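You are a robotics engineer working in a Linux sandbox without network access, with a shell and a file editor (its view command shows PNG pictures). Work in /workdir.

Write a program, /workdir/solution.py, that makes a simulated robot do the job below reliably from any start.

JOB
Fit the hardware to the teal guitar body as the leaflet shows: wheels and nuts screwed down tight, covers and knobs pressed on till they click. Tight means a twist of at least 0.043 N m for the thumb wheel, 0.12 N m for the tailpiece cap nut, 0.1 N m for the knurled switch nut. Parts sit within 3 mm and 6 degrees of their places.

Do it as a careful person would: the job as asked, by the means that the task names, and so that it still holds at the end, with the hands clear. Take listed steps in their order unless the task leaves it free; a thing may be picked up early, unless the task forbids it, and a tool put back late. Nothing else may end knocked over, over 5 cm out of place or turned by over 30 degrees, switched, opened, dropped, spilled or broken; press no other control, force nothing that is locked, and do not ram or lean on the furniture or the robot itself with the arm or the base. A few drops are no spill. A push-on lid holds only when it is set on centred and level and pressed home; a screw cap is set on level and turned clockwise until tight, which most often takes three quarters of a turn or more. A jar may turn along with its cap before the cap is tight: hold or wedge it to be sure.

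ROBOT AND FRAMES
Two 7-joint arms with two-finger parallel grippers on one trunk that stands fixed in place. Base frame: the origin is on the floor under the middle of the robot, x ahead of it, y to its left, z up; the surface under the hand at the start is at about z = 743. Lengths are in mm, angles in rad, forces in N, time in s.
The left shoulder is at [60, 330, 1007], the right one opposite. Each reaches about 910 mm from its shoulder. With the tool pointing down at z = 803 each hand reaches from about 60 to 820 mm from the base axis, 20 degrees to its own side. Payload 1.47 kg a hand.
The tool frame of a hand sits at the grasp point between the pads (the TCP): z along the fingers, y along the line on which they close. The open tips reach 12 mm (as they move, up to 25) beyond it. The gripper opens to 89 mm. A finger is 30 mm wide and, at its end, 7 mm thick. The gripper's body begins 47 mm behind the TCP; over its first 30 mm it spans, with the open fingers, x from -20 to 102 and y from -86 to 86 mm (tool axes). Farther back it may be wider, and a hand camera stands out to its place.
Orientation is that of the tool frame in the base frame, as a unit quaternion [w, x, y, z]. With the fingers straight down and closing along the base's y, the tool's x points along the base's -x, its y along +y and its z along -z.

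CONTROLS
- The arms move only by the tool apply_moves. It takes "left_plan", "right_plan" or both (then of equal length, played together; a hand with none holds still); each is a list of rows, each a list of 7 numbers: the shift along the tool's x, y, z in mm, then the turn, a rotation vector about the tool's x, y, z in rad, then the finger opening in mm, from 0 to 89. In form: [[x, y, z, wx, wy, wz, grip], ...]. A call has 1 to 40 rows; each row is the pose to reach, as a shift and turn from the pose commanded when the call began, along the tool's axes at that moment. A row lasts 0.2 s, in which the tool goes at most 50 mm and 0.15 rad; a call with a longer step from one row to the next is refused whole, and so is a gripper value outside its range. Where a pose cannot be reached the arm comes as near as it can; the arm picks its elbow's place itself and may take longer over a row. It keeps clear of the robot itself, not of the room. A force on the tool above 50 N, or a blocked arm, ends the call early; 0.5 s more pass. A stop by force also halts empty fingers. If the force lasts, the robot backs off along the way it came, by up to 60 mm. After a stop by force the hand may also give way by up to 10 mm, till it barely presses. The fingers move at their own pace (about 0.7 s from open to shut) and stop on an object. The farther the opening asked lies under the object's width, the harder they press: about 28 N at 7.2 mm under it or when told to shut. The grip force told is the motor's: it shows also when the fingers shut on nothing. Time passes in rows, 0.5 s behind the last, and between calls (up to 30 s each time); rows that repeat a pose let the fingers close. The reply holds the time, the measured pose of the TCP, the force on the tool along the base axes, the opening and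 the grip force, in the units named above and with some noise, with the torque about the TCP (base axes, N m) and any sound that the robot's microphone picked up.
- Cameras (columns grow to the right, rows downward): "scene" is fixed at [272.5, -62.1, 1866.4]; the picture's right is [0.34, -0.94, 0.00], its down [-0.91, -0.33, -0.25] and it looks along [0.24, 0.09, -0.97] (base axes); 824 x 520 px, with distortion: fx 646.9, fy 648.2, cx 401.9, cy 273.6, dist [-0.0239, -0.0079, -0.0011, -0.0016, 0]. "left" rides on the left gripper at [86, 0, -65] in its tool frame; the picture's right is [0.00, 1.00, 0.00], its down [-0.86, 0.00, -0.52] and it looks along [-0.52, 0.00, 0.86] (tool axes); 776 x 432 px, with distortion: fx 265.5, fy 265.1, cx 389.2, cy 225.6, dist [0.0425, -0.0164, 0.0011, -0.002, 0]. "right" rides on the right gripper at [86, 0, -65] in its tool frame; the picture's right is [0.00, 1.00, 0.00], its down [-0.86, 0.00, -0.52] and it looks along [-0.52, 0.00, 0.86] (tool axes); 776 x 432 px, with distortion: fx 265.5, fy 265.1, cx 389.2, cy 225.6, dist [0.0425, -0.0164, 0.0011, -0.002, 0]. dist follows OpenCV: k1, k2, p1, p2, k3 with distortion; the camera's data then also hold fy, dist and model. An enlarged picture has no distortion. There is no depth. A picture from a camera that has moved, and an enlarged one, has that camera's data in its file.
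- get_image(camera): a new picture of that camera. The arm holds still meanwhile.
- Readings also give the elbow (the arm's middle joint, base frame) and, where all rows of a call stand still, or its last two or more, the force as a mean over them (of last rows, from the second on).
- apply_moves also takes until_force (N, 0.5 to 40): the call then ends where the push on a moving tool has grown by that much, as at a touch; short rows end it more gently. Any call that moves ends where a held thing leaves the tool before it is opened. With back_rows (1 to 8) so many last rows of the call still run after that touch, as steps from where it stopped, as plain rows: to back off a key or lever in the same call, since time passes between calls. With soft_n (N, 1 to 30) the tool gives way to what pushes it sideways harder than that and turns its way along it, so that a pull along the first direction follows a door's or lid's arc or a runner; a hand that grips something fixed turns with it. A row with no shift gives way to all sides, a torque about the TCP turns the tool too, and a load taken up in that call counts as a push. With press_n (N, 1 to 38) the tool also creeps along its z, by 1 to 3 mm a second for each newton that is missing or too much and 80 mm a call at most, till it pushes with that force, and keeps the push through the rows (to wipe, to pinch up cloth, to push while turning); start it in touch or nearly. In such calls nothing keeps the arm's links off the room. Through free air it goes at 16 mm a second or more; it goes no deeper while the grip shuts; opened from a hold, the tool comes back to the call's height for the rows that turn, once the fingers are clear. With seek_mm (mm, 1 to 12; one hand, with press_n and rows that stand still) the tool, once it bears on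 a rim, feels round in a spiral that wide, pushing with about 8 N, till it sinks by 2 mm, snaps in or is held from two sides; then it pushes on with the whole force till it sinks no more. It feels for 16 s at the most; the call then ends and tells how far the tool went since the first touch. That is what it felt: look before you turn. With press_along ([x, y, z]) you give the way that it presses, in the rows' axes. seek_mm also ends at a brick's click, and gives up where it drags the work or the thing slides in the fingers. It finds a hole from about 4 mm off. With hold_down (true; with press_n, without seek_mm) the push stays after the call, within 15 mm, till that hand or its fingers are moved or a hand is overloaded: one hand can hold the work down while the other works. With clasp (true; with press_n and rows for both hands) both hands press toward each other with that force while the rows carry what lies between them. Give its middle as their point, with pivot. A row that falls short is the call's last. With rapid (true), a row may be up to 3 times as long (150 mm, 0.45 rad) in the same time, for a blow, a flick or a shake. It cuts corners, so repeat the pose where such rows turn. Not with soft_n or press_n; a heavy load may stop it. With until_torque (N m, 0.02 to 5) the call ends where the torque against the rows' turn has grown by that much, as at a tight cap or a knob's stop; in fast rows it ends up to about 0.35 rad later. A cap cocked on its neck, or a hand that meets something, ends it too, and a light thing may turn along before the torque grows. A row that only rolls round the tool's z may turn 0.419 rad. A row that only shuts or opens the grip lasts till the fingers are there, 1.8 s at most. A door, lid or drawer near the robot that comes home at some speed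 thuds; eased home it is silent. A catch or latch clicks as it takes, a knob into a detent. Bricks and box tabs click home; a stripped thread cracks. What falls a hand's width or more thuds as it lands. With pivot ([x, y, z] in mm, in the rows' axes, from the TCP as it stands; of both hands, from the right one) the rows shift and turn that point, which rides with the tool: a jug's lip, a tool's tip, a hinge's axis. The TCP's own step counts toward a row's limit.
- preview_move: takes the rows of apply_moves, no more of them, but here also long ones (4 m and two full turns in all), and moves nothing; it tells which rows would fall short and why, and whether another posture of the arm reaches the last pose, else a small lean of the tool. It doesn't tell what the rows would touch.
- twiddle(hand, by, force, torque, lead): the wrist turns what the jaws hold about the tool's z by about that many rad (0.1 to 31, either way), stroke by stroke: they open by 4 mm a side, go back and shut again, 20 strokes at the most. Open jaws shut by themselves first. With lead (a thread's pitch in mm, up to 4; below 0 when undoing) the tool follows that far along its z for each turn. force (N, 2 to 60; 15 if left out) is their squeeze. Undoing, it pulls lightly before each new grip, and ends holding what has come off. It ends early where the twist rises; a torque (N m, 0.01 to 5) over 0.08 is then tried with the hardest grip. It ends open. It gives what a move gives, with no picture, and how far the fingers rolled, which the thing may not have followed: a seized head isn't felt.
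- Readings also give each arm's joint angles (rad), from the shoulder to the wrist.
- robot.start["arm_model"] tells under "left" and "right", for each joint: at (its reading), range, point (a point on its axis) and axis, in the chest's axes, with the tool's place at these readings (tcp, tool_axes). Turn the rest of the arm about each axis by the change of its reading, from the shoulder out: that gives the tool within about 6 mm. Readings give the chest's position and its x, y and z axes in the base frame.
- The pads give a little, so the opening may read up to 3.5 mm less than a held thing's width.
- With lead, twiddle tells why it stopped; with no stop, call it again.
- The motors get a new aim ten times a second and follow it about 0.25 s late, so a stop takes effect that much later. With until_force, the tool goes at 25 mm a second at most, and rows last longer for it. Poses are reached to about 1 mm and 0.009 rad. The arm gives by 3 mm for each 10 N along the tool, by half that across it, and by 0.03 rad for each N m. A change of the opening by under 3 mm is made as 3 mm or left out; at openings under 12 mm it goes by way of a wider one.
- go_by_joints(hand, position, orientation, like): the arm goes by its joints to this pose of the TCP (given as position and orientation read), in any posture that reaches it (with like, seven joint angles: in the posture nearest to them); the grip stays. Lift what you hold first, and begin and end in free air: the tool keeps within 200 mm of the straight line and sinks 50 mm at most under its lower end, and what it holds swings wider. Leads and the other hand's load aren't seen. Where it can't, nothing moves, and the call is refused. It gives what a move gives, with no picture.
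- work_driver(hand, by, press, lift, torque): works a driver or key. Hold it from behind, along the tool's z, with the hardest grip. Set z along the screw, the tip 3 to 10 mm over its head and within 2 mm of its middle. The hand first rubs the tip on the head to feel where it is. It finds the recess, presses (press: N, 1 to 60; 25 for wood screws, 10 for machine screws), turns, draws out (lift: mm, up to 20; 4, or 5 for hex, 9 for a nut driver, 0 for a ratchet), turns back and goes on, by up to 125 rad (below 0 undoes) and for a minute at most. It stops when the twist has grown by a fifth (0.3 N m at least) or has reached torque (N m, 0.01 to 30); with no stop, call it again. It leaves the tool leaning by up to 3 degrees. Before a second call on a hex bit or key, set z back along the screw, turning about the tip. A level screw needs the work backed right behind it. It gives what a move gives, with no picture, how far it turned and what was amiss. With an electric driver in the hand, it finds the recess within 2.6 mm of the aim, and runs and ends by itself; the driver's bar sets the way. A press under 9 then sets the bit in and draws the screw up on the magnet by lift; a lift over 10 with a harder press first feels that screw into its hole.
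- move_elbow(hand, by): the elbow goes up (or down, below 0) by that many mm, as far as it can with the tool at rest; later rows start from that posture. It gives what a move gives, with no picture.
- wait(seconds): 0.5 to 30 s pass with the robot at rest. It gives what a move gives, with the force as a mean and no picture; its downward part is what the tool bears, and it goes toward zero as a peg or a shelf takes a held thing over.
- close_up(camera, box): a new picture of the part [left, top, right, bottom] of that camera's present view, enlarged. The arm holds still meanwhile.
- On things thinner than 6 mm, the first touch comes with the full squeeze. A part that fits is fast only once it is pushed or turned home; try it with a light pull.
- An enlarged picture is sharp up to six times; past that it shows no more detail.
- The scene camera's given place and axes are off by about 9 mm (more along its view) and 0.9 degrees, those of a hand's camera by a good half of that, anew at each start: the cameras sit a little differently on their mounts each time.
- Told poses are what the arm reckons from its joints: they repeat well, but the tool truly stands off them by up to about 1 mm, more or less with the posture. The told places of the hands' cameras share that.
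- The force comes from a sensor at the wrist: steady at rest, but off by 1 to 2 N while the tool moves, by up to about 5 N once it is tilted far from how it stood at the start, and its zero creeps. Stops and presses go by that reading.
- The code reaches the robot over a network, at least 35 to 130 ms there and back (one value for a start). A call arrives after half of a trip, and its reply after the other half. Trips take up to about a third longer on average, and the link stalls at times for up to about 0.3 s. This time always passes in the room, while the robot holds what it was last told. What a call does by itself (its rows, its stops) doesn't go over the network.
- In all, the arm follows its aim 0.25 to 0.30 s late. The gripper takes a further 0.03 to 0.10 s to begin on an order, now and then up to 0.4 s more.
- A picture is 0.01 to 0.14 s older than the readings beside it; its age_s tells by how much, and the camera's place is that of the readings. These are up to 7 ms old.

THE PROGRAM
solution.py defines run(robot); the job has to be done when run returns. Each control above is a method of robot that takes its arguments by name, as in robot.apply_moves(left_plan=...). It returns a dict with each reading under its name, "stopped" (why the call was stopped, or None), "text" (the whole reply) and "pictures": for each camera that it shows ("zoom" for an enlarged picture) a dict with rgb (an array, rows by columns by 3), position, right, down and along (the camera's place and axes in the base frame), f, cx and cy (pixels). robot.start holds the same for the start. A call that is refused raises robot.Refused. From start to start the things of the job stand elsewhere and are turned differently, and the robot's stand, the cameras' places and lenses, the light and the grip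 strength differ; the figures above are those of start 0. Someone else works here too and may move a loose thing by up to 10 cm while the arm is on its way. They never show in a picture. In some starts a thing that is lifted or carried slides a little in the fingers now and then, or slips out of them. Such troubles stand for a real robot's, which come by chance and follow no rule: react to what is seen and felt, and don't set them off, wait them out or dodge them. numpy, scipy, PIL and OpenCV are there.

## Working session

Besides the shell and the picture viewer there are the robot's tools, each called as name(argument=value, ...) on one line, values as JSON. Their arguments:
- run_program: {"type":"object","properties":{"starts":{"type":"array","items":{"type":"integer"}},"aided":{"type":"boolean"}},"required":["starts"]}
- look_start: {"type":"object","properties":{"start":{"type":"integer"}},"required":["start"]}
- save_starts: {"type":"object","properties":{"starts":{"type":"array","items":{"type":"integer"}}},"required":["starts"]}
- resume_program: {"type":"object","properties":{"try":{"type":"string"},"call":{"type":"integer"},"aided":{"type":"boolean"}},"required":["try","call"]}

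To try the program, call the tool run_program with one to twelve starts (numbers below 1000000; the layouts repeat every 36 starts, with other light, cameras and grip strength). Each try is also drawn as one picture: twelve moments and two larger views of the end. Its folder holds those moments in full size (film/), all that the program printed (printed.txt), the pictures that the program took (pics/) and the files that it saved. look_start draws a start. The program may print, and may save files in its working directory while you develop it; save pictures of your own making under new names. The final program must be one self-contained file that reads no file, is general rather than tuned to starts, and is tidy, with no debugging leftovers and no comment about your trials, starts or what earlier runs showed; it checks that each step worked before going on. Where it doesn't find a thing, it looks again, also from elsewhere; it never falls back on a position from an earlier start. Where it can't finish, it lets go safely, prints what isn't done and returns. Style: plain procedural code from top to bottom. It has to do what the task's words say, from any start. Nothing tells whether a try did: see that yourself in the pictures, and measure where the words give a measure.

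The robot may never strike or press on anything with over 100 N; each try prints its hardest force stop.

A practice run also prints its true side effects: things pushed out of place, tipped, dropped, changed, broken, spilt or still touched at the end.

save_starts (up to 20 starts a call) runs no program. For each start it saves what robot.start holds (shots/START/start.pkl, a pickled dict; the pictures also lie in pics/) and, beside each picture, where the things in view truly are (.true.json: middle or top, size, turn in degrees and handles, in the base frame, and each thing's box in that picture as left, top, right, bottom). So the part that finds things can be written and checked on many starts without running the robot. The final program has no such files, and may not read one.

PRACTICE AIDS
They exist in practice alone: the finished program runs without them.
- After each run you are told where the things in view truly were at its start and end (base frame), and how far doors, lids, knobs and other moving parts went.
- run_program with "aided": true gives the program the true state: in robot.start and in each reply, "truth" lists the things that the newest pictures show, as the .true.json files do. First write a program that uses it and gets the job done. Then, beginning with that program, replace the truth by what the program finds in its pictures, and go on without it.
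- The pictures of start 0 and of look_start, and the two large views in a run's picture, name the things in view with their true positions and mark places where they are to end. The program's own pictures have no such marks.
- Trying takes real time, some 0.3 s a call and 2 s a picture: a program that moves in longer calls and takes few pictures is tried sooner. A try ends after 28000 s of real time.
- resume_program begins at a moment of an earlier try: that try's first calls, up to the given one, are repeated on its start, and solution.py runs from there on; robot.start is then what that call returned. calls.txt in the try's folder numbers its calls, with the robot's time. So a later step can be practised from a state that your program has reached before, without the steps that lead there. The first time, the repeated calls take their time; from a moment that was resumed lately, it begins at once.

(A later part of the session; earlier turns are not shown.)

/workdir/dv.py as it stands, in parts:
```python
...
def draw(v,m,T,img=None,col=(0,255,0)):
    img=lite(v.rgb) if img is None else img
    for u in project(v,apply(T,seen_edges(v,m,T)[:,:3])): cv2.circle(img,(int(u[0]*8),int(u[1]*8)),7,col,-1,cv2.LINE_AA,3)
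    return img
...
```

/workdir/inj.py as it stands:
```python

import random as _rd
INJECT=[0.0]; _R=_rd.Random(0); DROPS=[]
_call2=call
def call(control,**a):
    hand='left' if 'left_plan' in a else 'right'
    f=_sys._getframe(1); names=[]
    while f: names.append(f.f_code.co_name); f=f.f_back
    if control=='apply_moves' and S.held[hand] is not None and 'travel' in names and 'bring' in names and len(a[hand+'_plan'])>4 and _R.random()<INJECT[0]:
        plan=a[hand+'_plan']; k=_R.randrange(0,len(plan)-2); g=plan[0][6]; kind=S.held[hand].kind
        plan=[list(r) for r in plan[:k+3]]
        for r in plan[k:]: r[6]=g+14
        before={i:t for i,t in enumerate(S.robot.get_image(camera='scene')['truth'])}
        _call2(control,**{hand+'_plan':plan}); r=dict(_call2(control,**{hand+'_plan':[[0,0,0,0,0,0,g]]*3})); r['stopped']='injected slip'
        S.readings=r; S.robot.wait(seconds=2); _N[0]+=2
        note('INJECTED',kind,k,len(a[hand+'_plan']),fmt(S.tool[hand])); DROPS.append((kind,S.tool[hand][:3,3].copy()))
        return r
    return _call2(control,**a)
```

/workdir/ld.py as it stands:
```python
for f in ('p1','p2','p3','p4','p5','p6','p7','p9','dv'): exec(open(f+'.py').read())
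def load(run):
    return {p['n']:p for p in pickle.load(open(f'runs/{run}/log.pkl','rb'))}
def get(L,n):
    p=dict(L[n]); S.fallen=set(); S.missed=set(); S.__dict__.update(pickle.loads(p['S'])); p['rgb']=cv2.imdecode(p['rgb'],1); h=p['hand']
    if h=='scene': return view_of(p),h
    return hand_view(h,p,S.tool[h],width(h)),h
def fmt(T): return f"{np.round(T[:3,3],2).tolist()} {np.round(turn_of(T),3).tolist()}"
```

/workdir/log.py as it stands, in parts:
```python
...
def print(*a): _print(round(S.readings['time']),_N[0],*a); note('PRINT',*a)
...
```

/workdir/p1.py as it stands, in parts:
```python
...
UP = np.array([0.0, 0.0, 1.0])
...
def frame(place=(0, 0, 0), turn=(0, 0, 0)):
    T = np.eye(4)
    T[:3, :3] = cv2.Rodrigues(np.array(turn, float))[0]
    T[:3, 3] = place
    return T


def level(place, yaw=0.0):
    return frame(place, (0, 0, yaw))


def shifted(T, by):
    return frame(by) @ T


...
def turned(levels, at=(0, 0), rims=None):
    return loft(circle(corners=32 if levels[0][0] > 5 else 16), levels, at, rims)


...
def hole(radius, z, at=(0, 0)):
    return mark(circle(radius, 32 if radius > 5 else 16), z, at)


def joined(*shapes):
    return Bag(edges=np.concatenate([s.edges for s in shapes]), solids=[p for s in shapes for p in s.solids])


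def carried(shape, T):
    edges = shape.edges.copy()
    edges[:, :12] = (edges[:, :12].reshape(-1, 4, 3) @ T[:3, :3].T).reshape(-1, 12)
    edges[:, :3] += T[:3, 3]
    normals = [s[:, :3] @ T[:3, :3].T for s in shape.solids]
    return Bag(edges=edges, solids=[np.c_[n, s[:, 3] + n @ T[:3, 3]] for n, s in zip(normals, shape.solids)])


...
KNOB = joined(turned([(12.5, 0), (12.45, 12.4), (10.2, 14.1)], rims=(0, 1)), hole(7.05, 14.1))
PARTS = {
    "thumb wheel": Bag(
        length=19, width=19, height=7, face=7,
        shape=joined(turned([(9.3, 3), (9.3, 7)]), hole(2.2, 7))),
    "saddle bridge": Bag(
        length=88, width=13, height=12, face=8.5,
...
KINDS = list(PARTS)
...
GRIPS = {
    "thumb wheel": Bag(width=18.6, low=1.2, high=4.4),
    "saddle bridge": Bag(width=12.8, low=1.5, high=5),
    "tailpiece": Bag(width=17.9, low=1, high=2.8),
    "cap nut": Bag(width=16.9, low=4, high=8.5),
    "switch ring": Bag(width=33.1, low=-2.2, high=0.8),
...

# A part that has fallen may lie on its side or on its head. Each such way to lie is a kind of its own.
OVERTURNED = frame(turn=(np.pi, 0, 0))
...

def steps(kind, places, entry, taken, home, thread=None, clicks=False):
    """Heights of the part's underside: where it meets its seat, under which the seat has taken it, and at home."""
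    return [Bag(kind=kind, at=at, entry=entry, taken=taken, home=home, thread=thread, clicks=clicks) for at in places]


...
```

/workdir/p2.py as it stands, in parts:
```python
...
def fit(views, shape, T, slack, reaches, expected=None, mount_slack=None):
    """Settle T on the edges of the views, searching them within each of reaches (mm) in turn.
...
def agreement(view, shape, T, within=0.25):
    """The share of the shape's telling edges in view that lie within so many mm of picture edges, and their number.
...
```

```bash
cd /workdir && mkdir -p old2 && cp p?.py old2/ && python3 - <<'E'
s=open('p1.py').read()
a=s.index('# A part that has fallen may lie'); b=s.index('def steps(kind')
s=s[:a]+'''# A small part that has fallen may lie on its side or on its head. Each such way to lie is a kind of its own.
OVERTURNED = frame(turn=(np.pi, 0, 0))
TUMBLERS = {  # their whole shape, and the radius of the hole in their underside
    "thumb wheel": (joined(PARTS["thumb wheel"].shape, turned([(4.5, 0), (4.5, 3)], rims=(0,))), 2.2),
    "cap nut": (joined(turned([(8.4, 0), (8.4, 10)]), turned([(7.8, 10), (7.8, 13)], rims=(1,))), 4.3),
    "switch nut": (turned([(9.55, 0), (9.55, 6.1)]), 6.3),
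    "gold knob": (KNOB, 3.2),
    "black knob": (KNOB, 3.2),
}


def add_way_to_lie(kind, on):
    """On its side, a part has its top toward +x."""
    part, (shape, bore) = PARTS[kind], TUMBLERS[kind]
    if on == "head":
        length, height, face = part.width, part.height, part.height - 3 * (kind == "thumb wheel")
        rest = shifted(OVERTURNED, part.height * UP)
    else:
        length, height, face = part.height, part.width, part.width / 2
        rest = frame((-part.height / 2, 0, part.width / 2), (0, np.pi / 2, 0))
    shape = carried(joined(shape, carried(hole(bore, 0), OVERTURNED)), rest)
    shape.edges[:, 13] = shape.edges[:, [8, 11]].max(1) > 0.4 if on == "head" else shape.edges[:, 2] > 2
    PARTS[f"{kind} on its {on}"] = Bag(length=length, width=part.width, height=height, face=face, shape=shape,
                                       upright=kind, rest=rest)
    GRIPS[f"{kind} on its {on}"] = Bag(width=GRIPS[kind].width, low=max(0.5, face - 8), high=face - 2)


for name in KINDS:
    PARTS[name].upright, PARTS[name].rest = name, np.eye(4)
for name in TUMBLERS:
    for way in ("side",) if name == "switch nut" else ("side", "head"):
        add_way_to_lie(name, way)


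'''+s[b:]
open('p1.py','w').write(s)
E
cat > t34.py <<'E'
exec(open('ld.py').read()); exec(open('ds.py').read())
L=load('031_start19'); V={}
for n in (491,493,502,505,507,516,519): V[n],h=get(L,n)
T0=frame((494.7,132.4,742.8),(0,0,-1.33)); kind='cap nut on its side'
def setup(R=8.4,Z=10,r=7.8,top=13,bore=4.3):
    TUMBLERS['cap nut']=(joined(turned([(R,0),(R,Z)]),turned([(r,Z),(r,top)],rims=(1,))),bore); add_way_to_lie('cap nut','side'); return PARTS[kind].shape
def ev(**k):
    m=setup(**k); out=[]
    for T1 in (T0,T0@level((0,0,0),np.pi)):
        G=[[V[n] for n in (491,493,505,507,519)],[V[502],V[516]]]
        Ts=[fit(g,m,T1,(3,3,2,.1,.1,.1),(2,1.5,1,.8,.6,.5,.4)) for g in G]
        out.append([round(agreement(v,m,T)[0],2) for g,T in zip(G,Ts) for v in g])
        if T1 is T0: best=Ts
    print(k,out,round(np.mean(out[0]),3)); return m,best
for k in (dict(r=7.5),dict(r=8.1),dict(Z=9.5),dict(Z=10.5),dict(top=12.5),dict(top=13.5),dict(bore=4),dict(bore=4.6),dict(R=8.2),dict(R=8.6)): ev(**k)
m,Ts=ev(); print(fmt(Ts[0]))
cv2.imwrite('tmp/a.png',np.hstack([draw(V[n],m,Ts[0])[:,190:586] for n in (491,493,507,519)]))
E
python3 t34.py
```

```text
{'r': 7.5} [[0.85, 0.62, 0.79, 0.86, 0.85, 0.85, 0.82], [0.66, 0.69, 0.36, 0.55, 0.76, 0.64, 0.65]] 0.806
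{'r': 8.1} [[0.64, 0.83, 0.81, 0.85, 0.54, 0.95, 0.88], [0.69, 0.51, 0.68, 0.78, 0.83, 0.77, 0.63]] 0.786
{'Z': 9.5} [[0.86, 0.72, 0.68, 0.81, 0.8, 0.9, 0.92], [0.57, 0.69, 0.38, 0.56, 0.75, 0.77, 0.62]] 0.813
{'Z': 10.5} [[0.77, 0.57, 0.71, 0.84, 0.83, 0.8, 0.81], [0.69, 0.64, 0.39, 0.53, 0.66, 0.77, 0.72]] 0.761
{'top': 12.5} [[0.57, 0.84, 0.78, 0.9, 0.51, 0.83, 0.8], [0.42, 0.57, 0.42, 0.64, 0.57, 0.68, 0.77]] 0.747
{'top': 13.5} [[0.67, 0.78, 0.81, 0.84, 0.59, 0.94, 0.88], [0.58, 0.47, 0.55, 0.59, 0.47, 0.72, 0.58]] 0.787
{'bore': 4} [[0.72, 0.85, 0.73, 0.8, 0.65, 0.8, 0.79], [0.58, 0.65, 0.36, 0.52, 0.69, 0.75, 0.64]] 0.763
{'bore': 4.6} [[0.73, 0.68, 0.71, 0.8, 0.62, 0.84, 0.81], [0.58, 0.65, 0.36, 0.52, 0.69, 0.75, 0.64]] 0.741
{'R': 8.2} [[0.67, 0.59, 0.66, 0.77, 0.76, 0.84, 0.81], [0.68, 0.67, 0.39, 0.48, 0.7, 0.72, 0.62]] 0.729
{'R': 8.6} [[0.76, 0.75, 0.77, 0.85, 0.68, 0.83, 0.82], [0.67, 0.71, 0.51, 0.56, 0.74, 0.61, 0.62]] 0.78
{} [[0.7, 0.85, 0.79, 0.9, 0.67, 0.89, 0.84], [0.58, 0.65, 0.36, 0.52, 0.69, 0.75, 0.64]] 0.806
[494.71, 132.57, 743.56] [0.013, 0.008, -1.33]
```

```bash
cd /workdir && wc -l p?.py log.py inj.py && cat p1.py p2.py
```

```text
  309 p1.py
  241 p2.py
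  448 p3.py
  158 p4.py
  233 p5.py
  348 p6.py
   86 p7.py
  133 p9.py
   69 log.py
   18 inj.py
 2043 total
"""Fit the hardware to the teal guitar body, in the leaflet's order.

Every thing is a small edge model. The hand cameras find it by matching that model, first in a
picture flattened onto the table, then in close-ups. Poses are 4 x 4 matrices; mm, rad, N.
"""
from itertools import cycle
from types import SimpleNamespace as Bag

import cv2
import numpy as np
from numpy.linalg import inv, norm, pinv
from scipy import fft
from scipy.optimize import least_squares, linprog
from scipy.spatial.transform import Rotation

UP = np.array([0.0, 0.0, 1.0])


# ---------------------------------------------------------------- geometry

def unit(v):
    return v / np.maximum(norm(v, axis=-1, keepdims=True), 1e-12)


def wrap(angle):
    return (angle + np.pi) % (2 * np.pi) - np.pi


def frame(place=(0, 0, 0), turn=(0, 0, 0)):
    T = np.eye(4)
    T[:3, :3] = cv2.Rodrigues(np.array(turn, float))[0]
    T[:3, 3] = place
    return T


def level(place, yaw=0.0):
    return frame(place, (0, 0, yaw))


def shifted(T, by):
    return frame(by) @ T


def apply(T, points):
    return np.asarray(points, float) @ T[:3, :3].T + T[:3, 3]


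def turn_of(R):
    return Rotation.from_matrix(R[:3, :3]).as_rotvec()


def yaw_of(T):
    return np.arctan2(-T[0, 1], T[1, 1])


def tilt_of(T):
    return np.arccos(min(1.0, abs(T[2, 2])))


def apart(A, B):
    """Distance between two poses, seen from above."""
    return norm(A[:2, 3] - B[:2, 3])


def circle(radius=1.0, corners=32):
    a = np.arange(corners) * 2 * np.pi / corners
    return radius * np.c_[np.cos(a), np.sin(a)]


def oblong(length, width, corner=0.0):
    out = []
    for k, (sx, sy) in enumerate([(1, 1), (-1, 1), (-1, -1), (1, -1)]):
        for a in (k + np.linspace(0, 1, 5 if corner else 1)) * np.pi / 2:
            out.append([sx * (length / 2 - corner) + corner * np.cos(a),
                        sy * (width / 2 - corner) + corner * np.sin(a)])
    return np.array(out)


# ---------------------------------------------------------------- edge models
# A shape has convex solids that hide things, and edge samples: point, direction, the normals of the two
# faces that meet there, whether it is a crease or shows only as a silhouette, and whether it is telling.
# Telling edges border a face that looks upward; those show best, also on bright metal.

def samples(a, b, face1, face2, crease, spacing):
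    n = max(1, round(norm(b - a) / spacing))
    telling = max(face1[2], face2[2]) > 0.4
    return [[*(a + (b - a) * (i + 0.5) / n), *unit(b - a), *face1, *face2, crease, telling] for i in range(n)]


def loft(outline, levels, at=(0, 0), rims=None, spacing=2.0):
    """An outline swept upward through (scale, z) levels; rims lists the levels with a clear edge."""
    rings = [np.c_[outline * scale + at, np.full(len(outline), z)] for scale, z in levels]
    n = len(outline)
    edges, solids, faces = [], [], [np.tile(-UP, (n, 1))]
    for low, high in zip(rings, rings[1:]):
        side = unit(np.cross(np.roll(low, -1, 0) - low, high - low))
        faces.append(side)
        solids.append(np.r_[np.c_[side, (side * low).sum(1)], [[0, 0, 1, high[0, 2]], [0, 0, -1, -low[0, 2]]]])
        for i in range(n):
            edges += samples(low[i], high[i], side[i - 1], side[i], False, spacing)
    faces.append(np.tile(UP, (n, 1)))
    for k in range(len(rings)) if rims is None else rims:
        for i in range(n):
            edges += samples(rings[k][i], rings[k][(i + 1) % n], faces[k][i], faces[k + 1][i], True, spacing)
    return Bag(edges=np.array(edges), solids=solids)


def turned(levels, at=(0, 0), rims=None):
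    return loft(circle(corners=32 if levels[0][0] > 5 else 16), levels, at, rims)


def block(length, width, bottom, top, at=(0, 0), corner=0.0, rims=None, spacing=2.0):
    return loft(oblong(length, width, corner), [(1, bottom), (1, top)], at, rims, spacing)


def mark(outline, z, at=(0, 0), spacing=2.0):
    """A line drawn on a level face, or the mouth of a hole in it."""
    ring = np.c_[outline + at, np.full(len(outline), z)]
    edges = [e for a, b in zip(ring, np.roll(ring, -1, 0)) for e in samples(a, b, UP, UP, True, spacing)]
    return Bag(edges=np.array(edges), solids=[])


def hole(radius, z, at=(0, 0)):
    return mark(circle(radius, 32 if radius > 5 else 16), z, at)


def joined(*shapes):
    return Bag(edges=np.concatenate([s.edges for s in shapes]), solids=[p for s in shapes for p in s.solids])


def carried(shape, T):
    edges = shape.edges.copy()
    edges[:, :12] = (edges[:, :12].reshape(-1, 4, 3) @ T[:3, :3].T).reshape(-1, 12)
    edges[:, :3] += T[:3, 3]
    normals = [s[:, :3] @ T[:3, :3].T for s in shape.solids]
    return Bag(edges=edges, solids=[np.c_[n, s[:, 3] + n @ T[:3, 3]] for n, s in zip(normals, shape.solids)])


def hump(length, width, bottom, top):
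    """Half of an oval bar that lies along x."""
    a = np.linspace(0, np.pi, 9)
    section = np.c_[-bottom - (top - bottom) * np.sin(a), width / 2 * np.cos(a)]
    shape = carried(loft(section, [(1, -length / 2), (1, length / 2)]), frame(turn=(0, np.pi / 2, 0)))
    shape.edges[:, 13] = shape.edges[:, [8, 11]].max(1) > 0.4
    return shape


# ---------------------------------------------------------------- the things of the job
# A part's origin is the middle of its underside, with x along its length.

STRINGS = np.arange(6) - 2.5
KNOB = joined(turned([(12.5, 0), (12.45, 12.4), (10.2, 14.1)], rims=(0, 1)), hole(7.05, 14.1))
PARTS = {
    "thumb wheel": Bag(
        length=19, width=19, height=7, face=7,
        shape=joined(turned([(9.3, 3), (9.3, 7)]), hole(2.2, 7))),
    "saddle bridge": Bag(
        length=88, width=13, height=12, face=8.5,
        shape=joined(block(87.9, 12.8, 0, 8.4), hole(2.67, 8.4, (-37, 0)), hole(2.67, 8.4, (37, 0)),
                     *[loft(oblong(8.9, 6), [(1, 8.4), ((1, 0.15), 12)], (10.35 * k, 0)) for k in STRINGS])),
    "tailpiece": Bag(
        length=102, width=18, height=12, face=4.8,
        shape=joined(block(101.9, 17.9, 0, 4.8), hole(4.75, 4.8, (-41, 0)), hole(4.75, 4.8, (41, 0)), hump(60, 18.4, 4.8, 11.6))),
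    "cap nut": Bag(
        length=17, width=17, height=15, face=13,
        shape=turned([(8.4, 0), (8.5, 13)])),
    "switch ring": Bag(
        length=33, width=33, height=1.7, face=1.7,
        shape=joined(turned([(16.55, 0), (16.55, 1.7)], rims=(1,)), hole(6.38, 1.7))),
    "switch nut": Bag(
        length=19.5, width=19.5, height=6.1, face=6.1,
        shape=joined(turned([(9.55, 0), (9.55, 6.1)], rims=(1,)), hole(6.3, 6.1))),
    "pickup": Bag(
        length=85, width=35, height=23, face=21.5,
        shape=joined(Bag(edges=np.zeros((0, 14)), solids=block(84, 34, 0, 8).solids),
                     block(80.1, 29, 19.7, 20.7, rims=(1,)), *[hole(2.35, 23, (10 * k, 0)) for k in STRINGS])),
    "cover": Bag(
        length=86, width=35.2, height=14, face=14,
        shape=joined(block(86, 35.2, 0, 14, corner=5), *[hole(2.44, 14, (10 * k, 0)) for k in STRINGS])),
    "gold knob": Bag(length=25, width=25, height=14.1, face=13.3, shape=KNOB),
    "black knob": Bag(length=25, width=25, height=14.1, face=13.3, shape=KNOB),
}

KINDS = list(PARTS)

# The body's origin is the middle of the bridge cavity's mouth, with y toward the tail.
BODY_HEIGHT = 45.4
OUTLINE = np.array([
    (0, 231), (-45, 229), (-89, 220), (-120, 201), (-140, 178), (-153, 150), (-160, 112), (-157, 80),
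    (-145, 52), (-127, 25), (-108, -3), (-100, -30), (-104, -58), (-118, -92), (-126, -125), (-120, -148),
    (-104, -161), (-88, -158), (-75, -139), (-60, -129), (-45, -133), (-39, -150), (-37, -172), (-28, -185),
    (0, -188), (28, -185), (37, -172), (41, -153), (52, -147), (68, -152), (77, -172), (84, -193),
    (98, -197), (115, -191), (126, -170), (130, -143), (125, -112), (106, -63), (103, -40), (115, -7),
    (130, 15), (146, 42), (156, 68), (160, 100), (158, 126), (150, 158), (131, 188), (100, 208), (67, 222)], float)
POSTS = [(-37, 53), (37, 53)]
STUDS = [(-41, 105), (41, 105)]
POTS = [(-72, 186), (-107, 148), (-118, 99), (-105, 50)]
CAVITIES = [(0, 0), (0, -90)]
CAVITY, CAVITY_DEPTH = (85.9, 35.6), 10
SWITCH = (82, -94)
CLEARINGS = [(45, 172), (100, 115), (0, 170), (95, 40)]  # bare stretches of the top, where a part can be laid aside
FITTINGS = {
    **{at: turned([(2, 0), (2, 6.7), (1.7, 6.9), (1.7, 17.8), (0.7, 19)], at, (0, 2, 3, 4)) for at in POSTS},
    **{at: joined(turned([(7.2, 0), (7.2, 1.6), (6.4, 2.3)], at, (1,)),
                  turned([(4, 2.3), (4, 13.2), (3, 16)], at, (2,))) for at in STUDS},
    **{at: joined(loft(circle(corners=6), [(6.8, 0), (6.8, 1.25), (6.13, 2.3)], at, (1,)),
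                  turned([(3, 2.3), (3, 10.3), (1.87, 11.6)], at, (1,))) for at in POTS},
    **{at: mark(oblong(*CAVITY), 0, at) for at in CAVITIES},
    SWITCH: joined(turned([(6, 0), (6, 6.8), (4.5, 8.5)], SWITCH, (1, 2)),
                   turned([(2, 8.5), (2, 14), (3.5, 24), (3.5, 28.4), (1.5, 30)], SWITCH, (3,))),
}
NECK_POCKET = mark(oblong(54, 45), 0, (0, -153.5))

# Grips: the width between the pads, and how low and how high above the underside the finger tips may be.
GRIPS = {
    "thumb wheel": Bag(width=18.6, low=1.2, high=4.4),
    "saddle bridge": Bag(width=12.8, low=1.5, high=5),
    "tailpiece": Bag(width=17.9, low=1, high=2.8),
    "cap nut": Bag(width=16.9, low=4, high=8.5),
    "switch ring": Bag(width=33.1, low=-2.2, high=0.8),
    "switch nut": Bag(width=19.1, low=0.8, high=3.4),
    "pickup": Bag(width=29, low=14, high=16.5),
    "cover": Bag(width=35.2, low=4.5, high=9.5),
    "gold knob": Bag(width=25, low=4, high=8.5),
    "black knob": Bag(width=25, low=4, high=8.5),
}


# A small part that has fallen may lie on its side or on its head. Each such way to lie is a kind of its own.
OVERTURNED = frame(turn=(np.pi, 0, 0))
TUMBLERS = {  # their whole shape, and the radius of the hole in their underside
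    "thumb wheel": (joined(PARTS["thumb wheel"].shape, turned([(4.5, 0), (4.5, 3)], rims=(0,))), 2.2),
    "cap nut": (joined(turned([(8.4, 0), (8.4, 10)]), turned([(7.8, 10), (7.8, 13)], rims=(1,))), 4.3),
    "switch nut": (turned([(9.55, 0), (9.55, 6.1)]), 6.3),
    "gold knob": (KNOB, 3.2),
    "black knob": (KNOB, 3.2),
}


def add_way_to_lie(kind, on):
    """On its side, a part has its top toward +x."""
    part, (shape, bore) = PARTS[kind], TUMBLERS[kind]
    if on == "head":
        length, height, face = part.width, part.height, part.height - 3 * (kind == "thumb wheel")
        rest = shifted(OVERTURNED, part.height * UP)
    else:
        length, height, face = part.height, part.width, part.width / 2
        rest = frame((-part.height / 2, 0, part.width / 2), (0, np.pi / 2, 0))
    shape = carried(joined(shape, carried(hole(bore, 0), OVERTURNED)), rest)
    shape.edges[:, 13] = shape.edges[:, [8, 11]].max(1) > 0.4 if on == "head" else shape.edges[:, 2] > 2
    PARTS[f"{kind} on its {on}"] = Bag(length=length, width=part.width, height=height, face=face, shape=shape,
                                       upright=kind, rest=rest)
    GRIPS[f"{kind} on its {on}"] = Bag(width=GRIPS[kind].width, low=max(0.5, face - 8), high=face - 2)


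for name in KINDS:
    PARTS[name].upright, PARTS[name].rest = name, np.eye(4)
for name in TUMBLERS:
    for way in ("side",) if name == "switch nut" else ("side", "head"):
        add_way_to_lie(name, way)


def steps(kind, places, entry, taken, home, thread=None, clicks=False):
    """Heights of the part's underside: where it meets its seat, under which the seat has taken it, and at home."""
    return [Bag(kind=kind, at=at, entry=entry, taken=taken, home=home, thread=thread, clicks=clicks) for at in places]


# A thread's floor is the least height above the body at which the finger tips begin a turn.
STEPS = [
    *steps("thumb wheel", POSTS, 19, 6, 0.4, thread=Bag(lead=0.7, turns=5, torque=0.11, floor=2.3)),
    *steps("saddle bridge", [(0, 53)], 19, 10, 7.7),
    *steps("tailpiece", [(0, 105)], 16, 4.5, 2.5),
    *steps("cap nut", STUDS, 16, 16.8, 7.2, thread=Bag(lead=1.25, turns=7, torque=0.18, floor=16.6)),
    *steps("switch ring", [SWITCH], 30, 6.5, 0.2),
    *steps("switch nut", [SWITCH], 30, 9.5, 1.7, thread=Bag(lead=1, turns=6, torque=0.16, floor=3.6)),
    *steps("pickup", CAVITIES, 0, -7.5, -9.6),
    *steps("cover", CAVITIES, 13, 7, 0.3, clicks=True),
    *[step for kind, at in zip(("black knob", "gold knob") * 2, POTS) for step in steps(kind, [at], 11.6, 6, 2.3, clicks=True)],
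]

MAT = Bag(length=343, width=469, height=3, shape=mark(oblong(343, 469), 3, spacing=8))
BOARD = Bag(length=118, width=98, height=8, shape=mark(oblong(118, 98), 8, spacing=3))
PEGS = [(x, y) for x in (-42, -4.3, 4.3, 42) for y in (-26.3, 26.3)]
LEAFLET = Bag(width=423, height=301, lean=0.51)


# ---------------------------------------------------------------- the gripper

def tip_reach(opening):
    """How far the finger tips reach beyond the TCP; they swing on 55 mm links."""
    return np.sqrt(55 ** 2 - (opening / 2 - 8.935) ** 2) - 30.04


def gripper_boxes(opening):
    """Boxes (x0, x1, y0, y1, z0, z1) in the tool frame: both fingers first, then hand, camera and wrist."""
    y, tip = opening / 2, tip_reach(opening)
    finger = [(-12.5, 12.5, y, y + 7, tip - 43, tip), (-16, 16, y, y + 7, tip - 43, tip - 2.5),
              (-8, 8, y, y + 13, tip - 43, tip - 9), (-10, 10, y, y + 24, tip - 58, tip - 40),
              (-12, 12, y, y + 42, tip - 100, tip - 56)]
    mirrored = [(x0, x1, -y1, -y0, z0, z1) for x0, x1, y0, y1, z0, z1 in finger]
    return finger + mirrored + [(-26, 26, -48, 48, -120, -47), (-52, -26, -20, 20, -120, -63),
                                (26, 106, -18, 18, -100, -47), (-55, 55, -55, 55, -270, -120)]


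def finger_solids(tool, opening):
    """The fingers, a little fat, as they hide things from their hand's camera."""
    boxes = [block(x1 - x0 + 1, y1 - y0 + 0.6, z0, z1 + 0.5, ((x0 + x1) / 2, (y0 + y1) / 2), spacing=99)
             for x0, x1, y0, y1, z0, z1 in gripper_boxes(opening)[:10]]
    return carried(joined(*boxes), tool).solids


# ---------------------------------------------------------------- pictures

def view_of(picture):
    """A picture made ready for matching."""
    rgb, f = picture["rgb"], picture["f"]
    if "dist" in picture:
        K = np.array([[f, 0, picture["cx"]], [0, picture["fy"], picture["cy"]], [0, 0, 1]])
        square = K.copy()
        square[1, 1] = f
        rgb = cv2.undistort(rgb, K, np.array(picture["dist"]), None, square)
    told = frame(picture["position"], turn_of(np.c_[picture["right"], picture["down"], picture["along"]]))
    tones = cv2.GaussianBlur(np.sqrt(rgb.astype(np.float32) + 8), (0, 0), 1.0 if f > 400 else 0.7)
    return Bag(rgb=rgb, tones=tones, told=told, camera=told, f=f, blockers=[],
               centre=np.array([picture["cx"], picture["cy"]]), size=np.array(rgb.shape[1::-1]))


def project(view, points):
    q = apply(inv(view.camera), points)
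    return q[..., :2] / np.maximum(q[..., 2:], 1.0) * view.f + view.centre


def in_picture(view, pixels, border=5):
    return ((pixels > border) & (pixels < view.size - border)).all(-1)


def sample(image, pixels):
    pixels = np.clip(pixels, -9999, 9999).astype(np.float32)
    return cv2.remap(image, pixels[..., 0], pixels[..., 1], cv2.INTER_LINEAR, borderMode=cv2.BORDER_REPLICATE)


def hidden(points, eye, solids):
    out = np.zeros(len(points), bool)
    for planes in solids:
        gap = planes[:, 3] - 0.05 - points @ planes[:, :3].T
        rate = (eye - points) @ planes[:, :3].T
        t = gap / np.where(abs(rate) < 1e-9, 1e-9, rate)
        out |= np.where(rate < 0, t, 0).max(1) < np.where(rate >= 0, t, 1).min(1).clip(max=1)
    return out


def unblocked(view):
    """Which pixels the fingers leave free."""
    u, v = np.meshgrid(*(np.arange(2, n, 4) for n in view.size))
    rays = np.stack([u - view.centre[0], v - view.centre[1], np.full(u.shape, view.f)], -1) * 200 / view.f
    blocked = hidden(apply(view.camera, rays.reshape(-1, 3)), view.camera[:3, 3], view.blockers).reshape(u.shape)
    return cv2.resize(cv2.dilate(blocked.astype(np.uint8), np.ones((5, 5))), tuple(view.size)) == 0


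def facing_edges(view, shape, T):
    """The edge samples of a shape at T that it turns to the camera, in the shape's own frame."""
    edges, eye = shape.edges, apply(inv(T), view.camera[:3, 3])
    ray = eye - edges[:, :3]
    front1, front2 = (ray * edges[:, 6:9]).sum(1) > 0, (ray * edges[:, 9:12]).sum(1) > 0
    edges = edges[np.where(edges[:, 12] > 0, front1 | front2, front1 ^ front2)]
    return edges[~hidden(edges[:, :3], eye, shape.solids)]


def seen_edges(view, shape, T):
    """Those of the facing edges that lie in the picture and behind nothing."""
    edges = facing_edges(view, shape, T)
    edges = edges[in_picture(view, project(view, apply(T, edges[:, :3])))]
    return edges[~hidden(apply(T, edges[:, :3]), view.camera[:3, 3], view.blockers)]


def telling(edges):
    return edges[edges[:, 13] > 0]


def outline_in(view, edges, T):
    """Pixels and picture normals of edge samples."""
    pixels = project(view, apply(T, edges[:, :3]))
    along = unit(project(view, apply(T, edges[:, :3] + 0.1 * edges[:, 3:6])) - pixels)
    return pixels, along[:, ::-1] * [1, -1]


def nearest_edges(view, pixels, normals, reach):
    """For each pixel: how far along its normal the likeliest picture edge lies, and a weight for it."""
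    steps = np.arange(-reach - 1, reach + 1.01, 0.5)
    line = pixels[:, None] + steps[None, :, None] * normals[:, None]
    sideways = normals[:, None, ::-1] * [1, -1]
    profile = sum(sample(view.tones, line + k * sideways) for k in (-1.5, 0, 1.5)) / 3
    slope, steps = norm(profile[:, 2:] - profile[:, :-2], axis=2), steps[1:-1]
    middle = slope[:, 1:-1]
    peak = (middle >= slope[:, :-2]) & (middle > slope[:, 2:])
    k = np.argmax(peak * np.sqrt(middle) * np.exp(-0.7 * (steps[1:-1] / reach) ** 2), 1) + 1
    i = np.arange(len(pixels))
    a, b, c = slope[i, k - 1], slope[i, k], slope[i, k + 1]
    offset = steps[k] + np.clip(0.25 * (a - c) / np.minimum(a - 2 * b + c, -1e-6), -0.5, 0.5)
    return offset, np.clip((b * peak[i, k - 1] - 0.1) / 0.25, 0, 1)


def edge_field(tones, blur):
    """Edge direction as a doubled angle (so dark-to-light equals light-to-dark), of length 1 where clear."""
    gx, gy = cv2.Scharr(tones, -1, 1, 0, scale=1 / 32), cv2.Scharr(tones, -1, 0, 1, scale=1 / 32)
    xx, yy, xy = (cv2.GaussianBlur((a * b).sum(2), (0, 0), blur) for a, b in ((gx, gx), (gy, gy), (gx, gy)))
    return ((xx - yy + 2j * xy) / (xx + yy + 0.05 / blur)).astype(np.complex64)


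# ---------------------------------------------------------------- matching

def flattened(view, z, box, cell):
    """The picture laid onto the plane at z (rows along x, columns along y), and where it is valid."""
    x, y = np.meshgrid(np.arange(box[0], box[1], cell), np.arange(box[2], box[3], cell), indexing="ij")
    points = np.stack([x, y, np.full(x.shape, z)], -1)
    pixels = project(view, points)
    coarse = points[::4, ::4]
    blocked = hidden(coarse.reshape(-1, 3), view.camera[:3, 3], view.blockers).reshape(coarse.shape[:2])
    blocked = cv2.resize(cv2.dilate(blocked.astype(np.uint8), np.ones((3, 3))), x.shape[::-1])
    return Bag(view=view, z=z, origin=points[0, 0, :2], cell=cell, pixels=pixels,
               valid=in_picture(view, pixels, 3) & (blocked == 0))


def spectrum_of(flat):
    if not hasattr(flat, "spectrum"):
        field = edge_field(sample(flat.view.tones, flat.pixels), 0.8) * flat.valid
        flat.spectrum = fft.fft2(field, [fft.next_fast_len(n + 40) for n in field.shape])
    return flat.spectrum


def cast(view, shape, T, face):
    """The telling edges that a shape at T turns to the camera, cast from there onto the level of face."""
    edges, eye = telling(facing_edges(view, shape, T)), apply(inv(T), view.camera[:3, 3])
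    a, b = (eye + (p - eye) * (eye[2] - face) / (eye[2] - p[:, 2:]) for p in (edges[:, :3], edges[:, :3] + edges[:, 3:6]))
    return np.c_[a, unit(b - a)]


def candidates(flat, shape, face, yaws, count, least, around=None):
    """Poses at which the shape's telling edges, lying face above the plane, match best.

    A shape without a flat top is matched as it would look if it lay around that place.
    """
    spectrum, eye = spectrum_of(flat), flat.view.camera[:3, 3]
    grow = (eye[2] - flat.z) / (eye[2] - flat.z - face)
    edges = telling(shape.edges[(shape.edges[:, 12] > 0) & (abs(shape.edges[:, 2] - face) < 2)])
    rows, columns = flat.valid.shape
    best, best_yaw = np.zeros((rows, columns), np.float32), np.zeros((rows, columns))
    for yaw in yaws:
        if around is not None:
            edges = cast(flat.view, shape, level((*around, flat.z), yaw), face)
        spin = np.exp(1j * yaw)
        at = (edges[:, 0] + 1j * edges[:, 1]) * spin * grow / flat.cell
        kernel = np.zeros(spectrum.shape, np.complex64)
        np.add.at(kernel, (np.rint(at.real).astype(int) % kernel.shape[0], np.rint(at.imag).astype(int) % kernel.shape[1]),
                  np.conj((edges[:, 3] + 1j * edges[:, 4]) * spin) ** 2 / len(edges))
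        score = fft.ifft2(spectrum * np.conj(fft.fft2(kernel))).real[:rows, :columns]
        best_yaw[score > best] = yaw
        best = np.maximum(best, score)
    window = 2 * round(6 / flat.cell) + 1
    peaks = np.argwhere((best > least) & (best == cv2.dilate(best, np.ones((window, window)))))
    found = []
    for i, j in sorted(peaks, key=lambda p: -best[p[0], p[1]])[:count]:
        place = eye[:2] + (flat.origin + flat.cell * np.array([i, j]) - eye[:2]) / grow
        found.append((float(best[i, j]), level((*place, flat.z), best_yaw[i, j])))
    return found


def best_of(view, shape, poses, blur):
    """The pose, of many alike, at which the shape's telling edges match the picture best."""
    middle = poses[len(poses) // 2]
    edges = telling(seen_edges(view, shape, middle))
    if len(edges) < 8:
        return middle
    edges = edges[::1 + len(edges) // 150]
    normals = outline_in(view, edges, middle)[1]
    field = edge_field(view.tones, blur)
    pixels = project(view, edges[:, :3] @ poses[:, :3, :3].transpose(0, 2, 1) + poses[:, None, :3, 3])
    inside = in_picture(view, pixels)
    pixels = np.where(inside[..., None], pixels, 0).round().astype(int)
    match = (field[pixels[..., 1], pixels[..., 0]] * (normals[:, 0] - 1j * normals[:, 1]) ** 2).real
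    return poses[np.argmax((match * inside).sum(1))]


def equations(view, edges, T, reach):
    """Picture misfit of the edges, its weights, and its derivatives by T's and the camera's own small motions."""
    pixels, normals = outline_in(view, edges, T)
    offset, weight = nearest_edges(view, pixels, normals, reach)
    to_camera = inv(view.camera) @ T
    q = apply(to_camera, edges[:, :3])
    by_point = np.c_[normals, -(normals * q[:, :2]).sum(1) / q[:, 2]] * view.f / q[:, 2:]
    by_shift = by_point @ to_camera[:3, :3]
    return offset, weight, np.c_[by_shift, np.cross(edges[:, :3], by_shift), -by_point, -np.cross(q, by_point)]


def fit(views, shape, T, slack, reaches, expected=None, mount_slack=None):
    """Settle T on the edges of the views, searching them within each of reaches (mm) in turn.

    slack (mm and rad, in the shape's axes) tells how far T may well lie from expected. With mount_slack the
    camera's mount is settled too, and the views' cameras are corrected.
    """
    expected = T if expected is None else expected
    stiffness = 1 / np.r_[slack, [1e-6] * 6 if mount_slack is None else mount_slack] ** 2
    for k, reach in enumerate(reaches):
        if k % 3 == 0:
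            shown = [seen_edges(view, shape, T) for view in views]
        rows, spreads = [], []
        for view, edges in zip(views, shown):
            if len(edges):
                pixels = max(2.5, reach * view.f / np.median(apply(inv(view.camera) @ T, edges[:, :3])[:, 2]))
                rows.append(equations(view, edges, T, pixels))
                spreads.append(np.full(len(edges), max(0.7, pixels / 5)))
        if not rows:
            break
        offset, weight, slopes = (np.concatenate(column) for column in zip(*rows))
        spread = np.concatenate(spreads)
        strays = [inv(expected) @ T, inv(views[0].told) @ views[0].camera]
        stray = np.concatenate([np.r_[S[:3, 3], turn_of(S)] for S in strays])
        if mount_slack is None:
            stray[6:] = 0
        step = np.zeros(12)
        for width in (4, 3, 2, 1.5, 1, 1, 1):
            w = weight / (1 + ((offset - slopes @ step) / (spread * width)) ** 2) / 2.5 ** 2
            step = np.linalg.solve(slopes.T @ (slopes * w[:, None]) + np.diag(stiffness),
                                   slopes.T @ (w * offset) - stiffness * stray)
        T = T @ frame(step[:3], step[3:6])
        if mount_slack is not None:
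            for view in views:
                view.camera = view.camera @ frame(step[6:9], step[9:])
    return T


def agreement(view, shape, T, within=0.25):
    """The share of the shape's telling edges in view that lie within so many mm of picture edges, and their number.

    Edges that run lengthwise and crosswise count alike, so that a mere line does not pass for a bar.
    """
    edges = telling(seen_edges(view, shape, T))
    if len(edges) < 8:
        return 0.0, 0
    pixels, normals = outline_in(view, edges, T)
    tolerance = max(1.0, within * view.f / norm(view.camera[:3, 3] - T[:3, 3]))
    offset, weight = nearest_edges(view, pixels, normals, 1.5 * tolerance + 1)
    met, lengthwise = weight * (abs(offset) < tolerance), abs(edges[:, 3]) > abs(edges[:, 4])
    shares = [(met[group].sum() + 3 * met.mean()) / (group.sum() + 3) for group in (lengthwise, ~lengthwise)]
    return float(np.sqrt(shares[0] * shares[1])), len(edges)


def colour_at(view, T, points):
    pixels = project(view, apply(T, points))
    return np.median(sample(view.rgb, pixels[None])[0], axis=0).astype(float)
```

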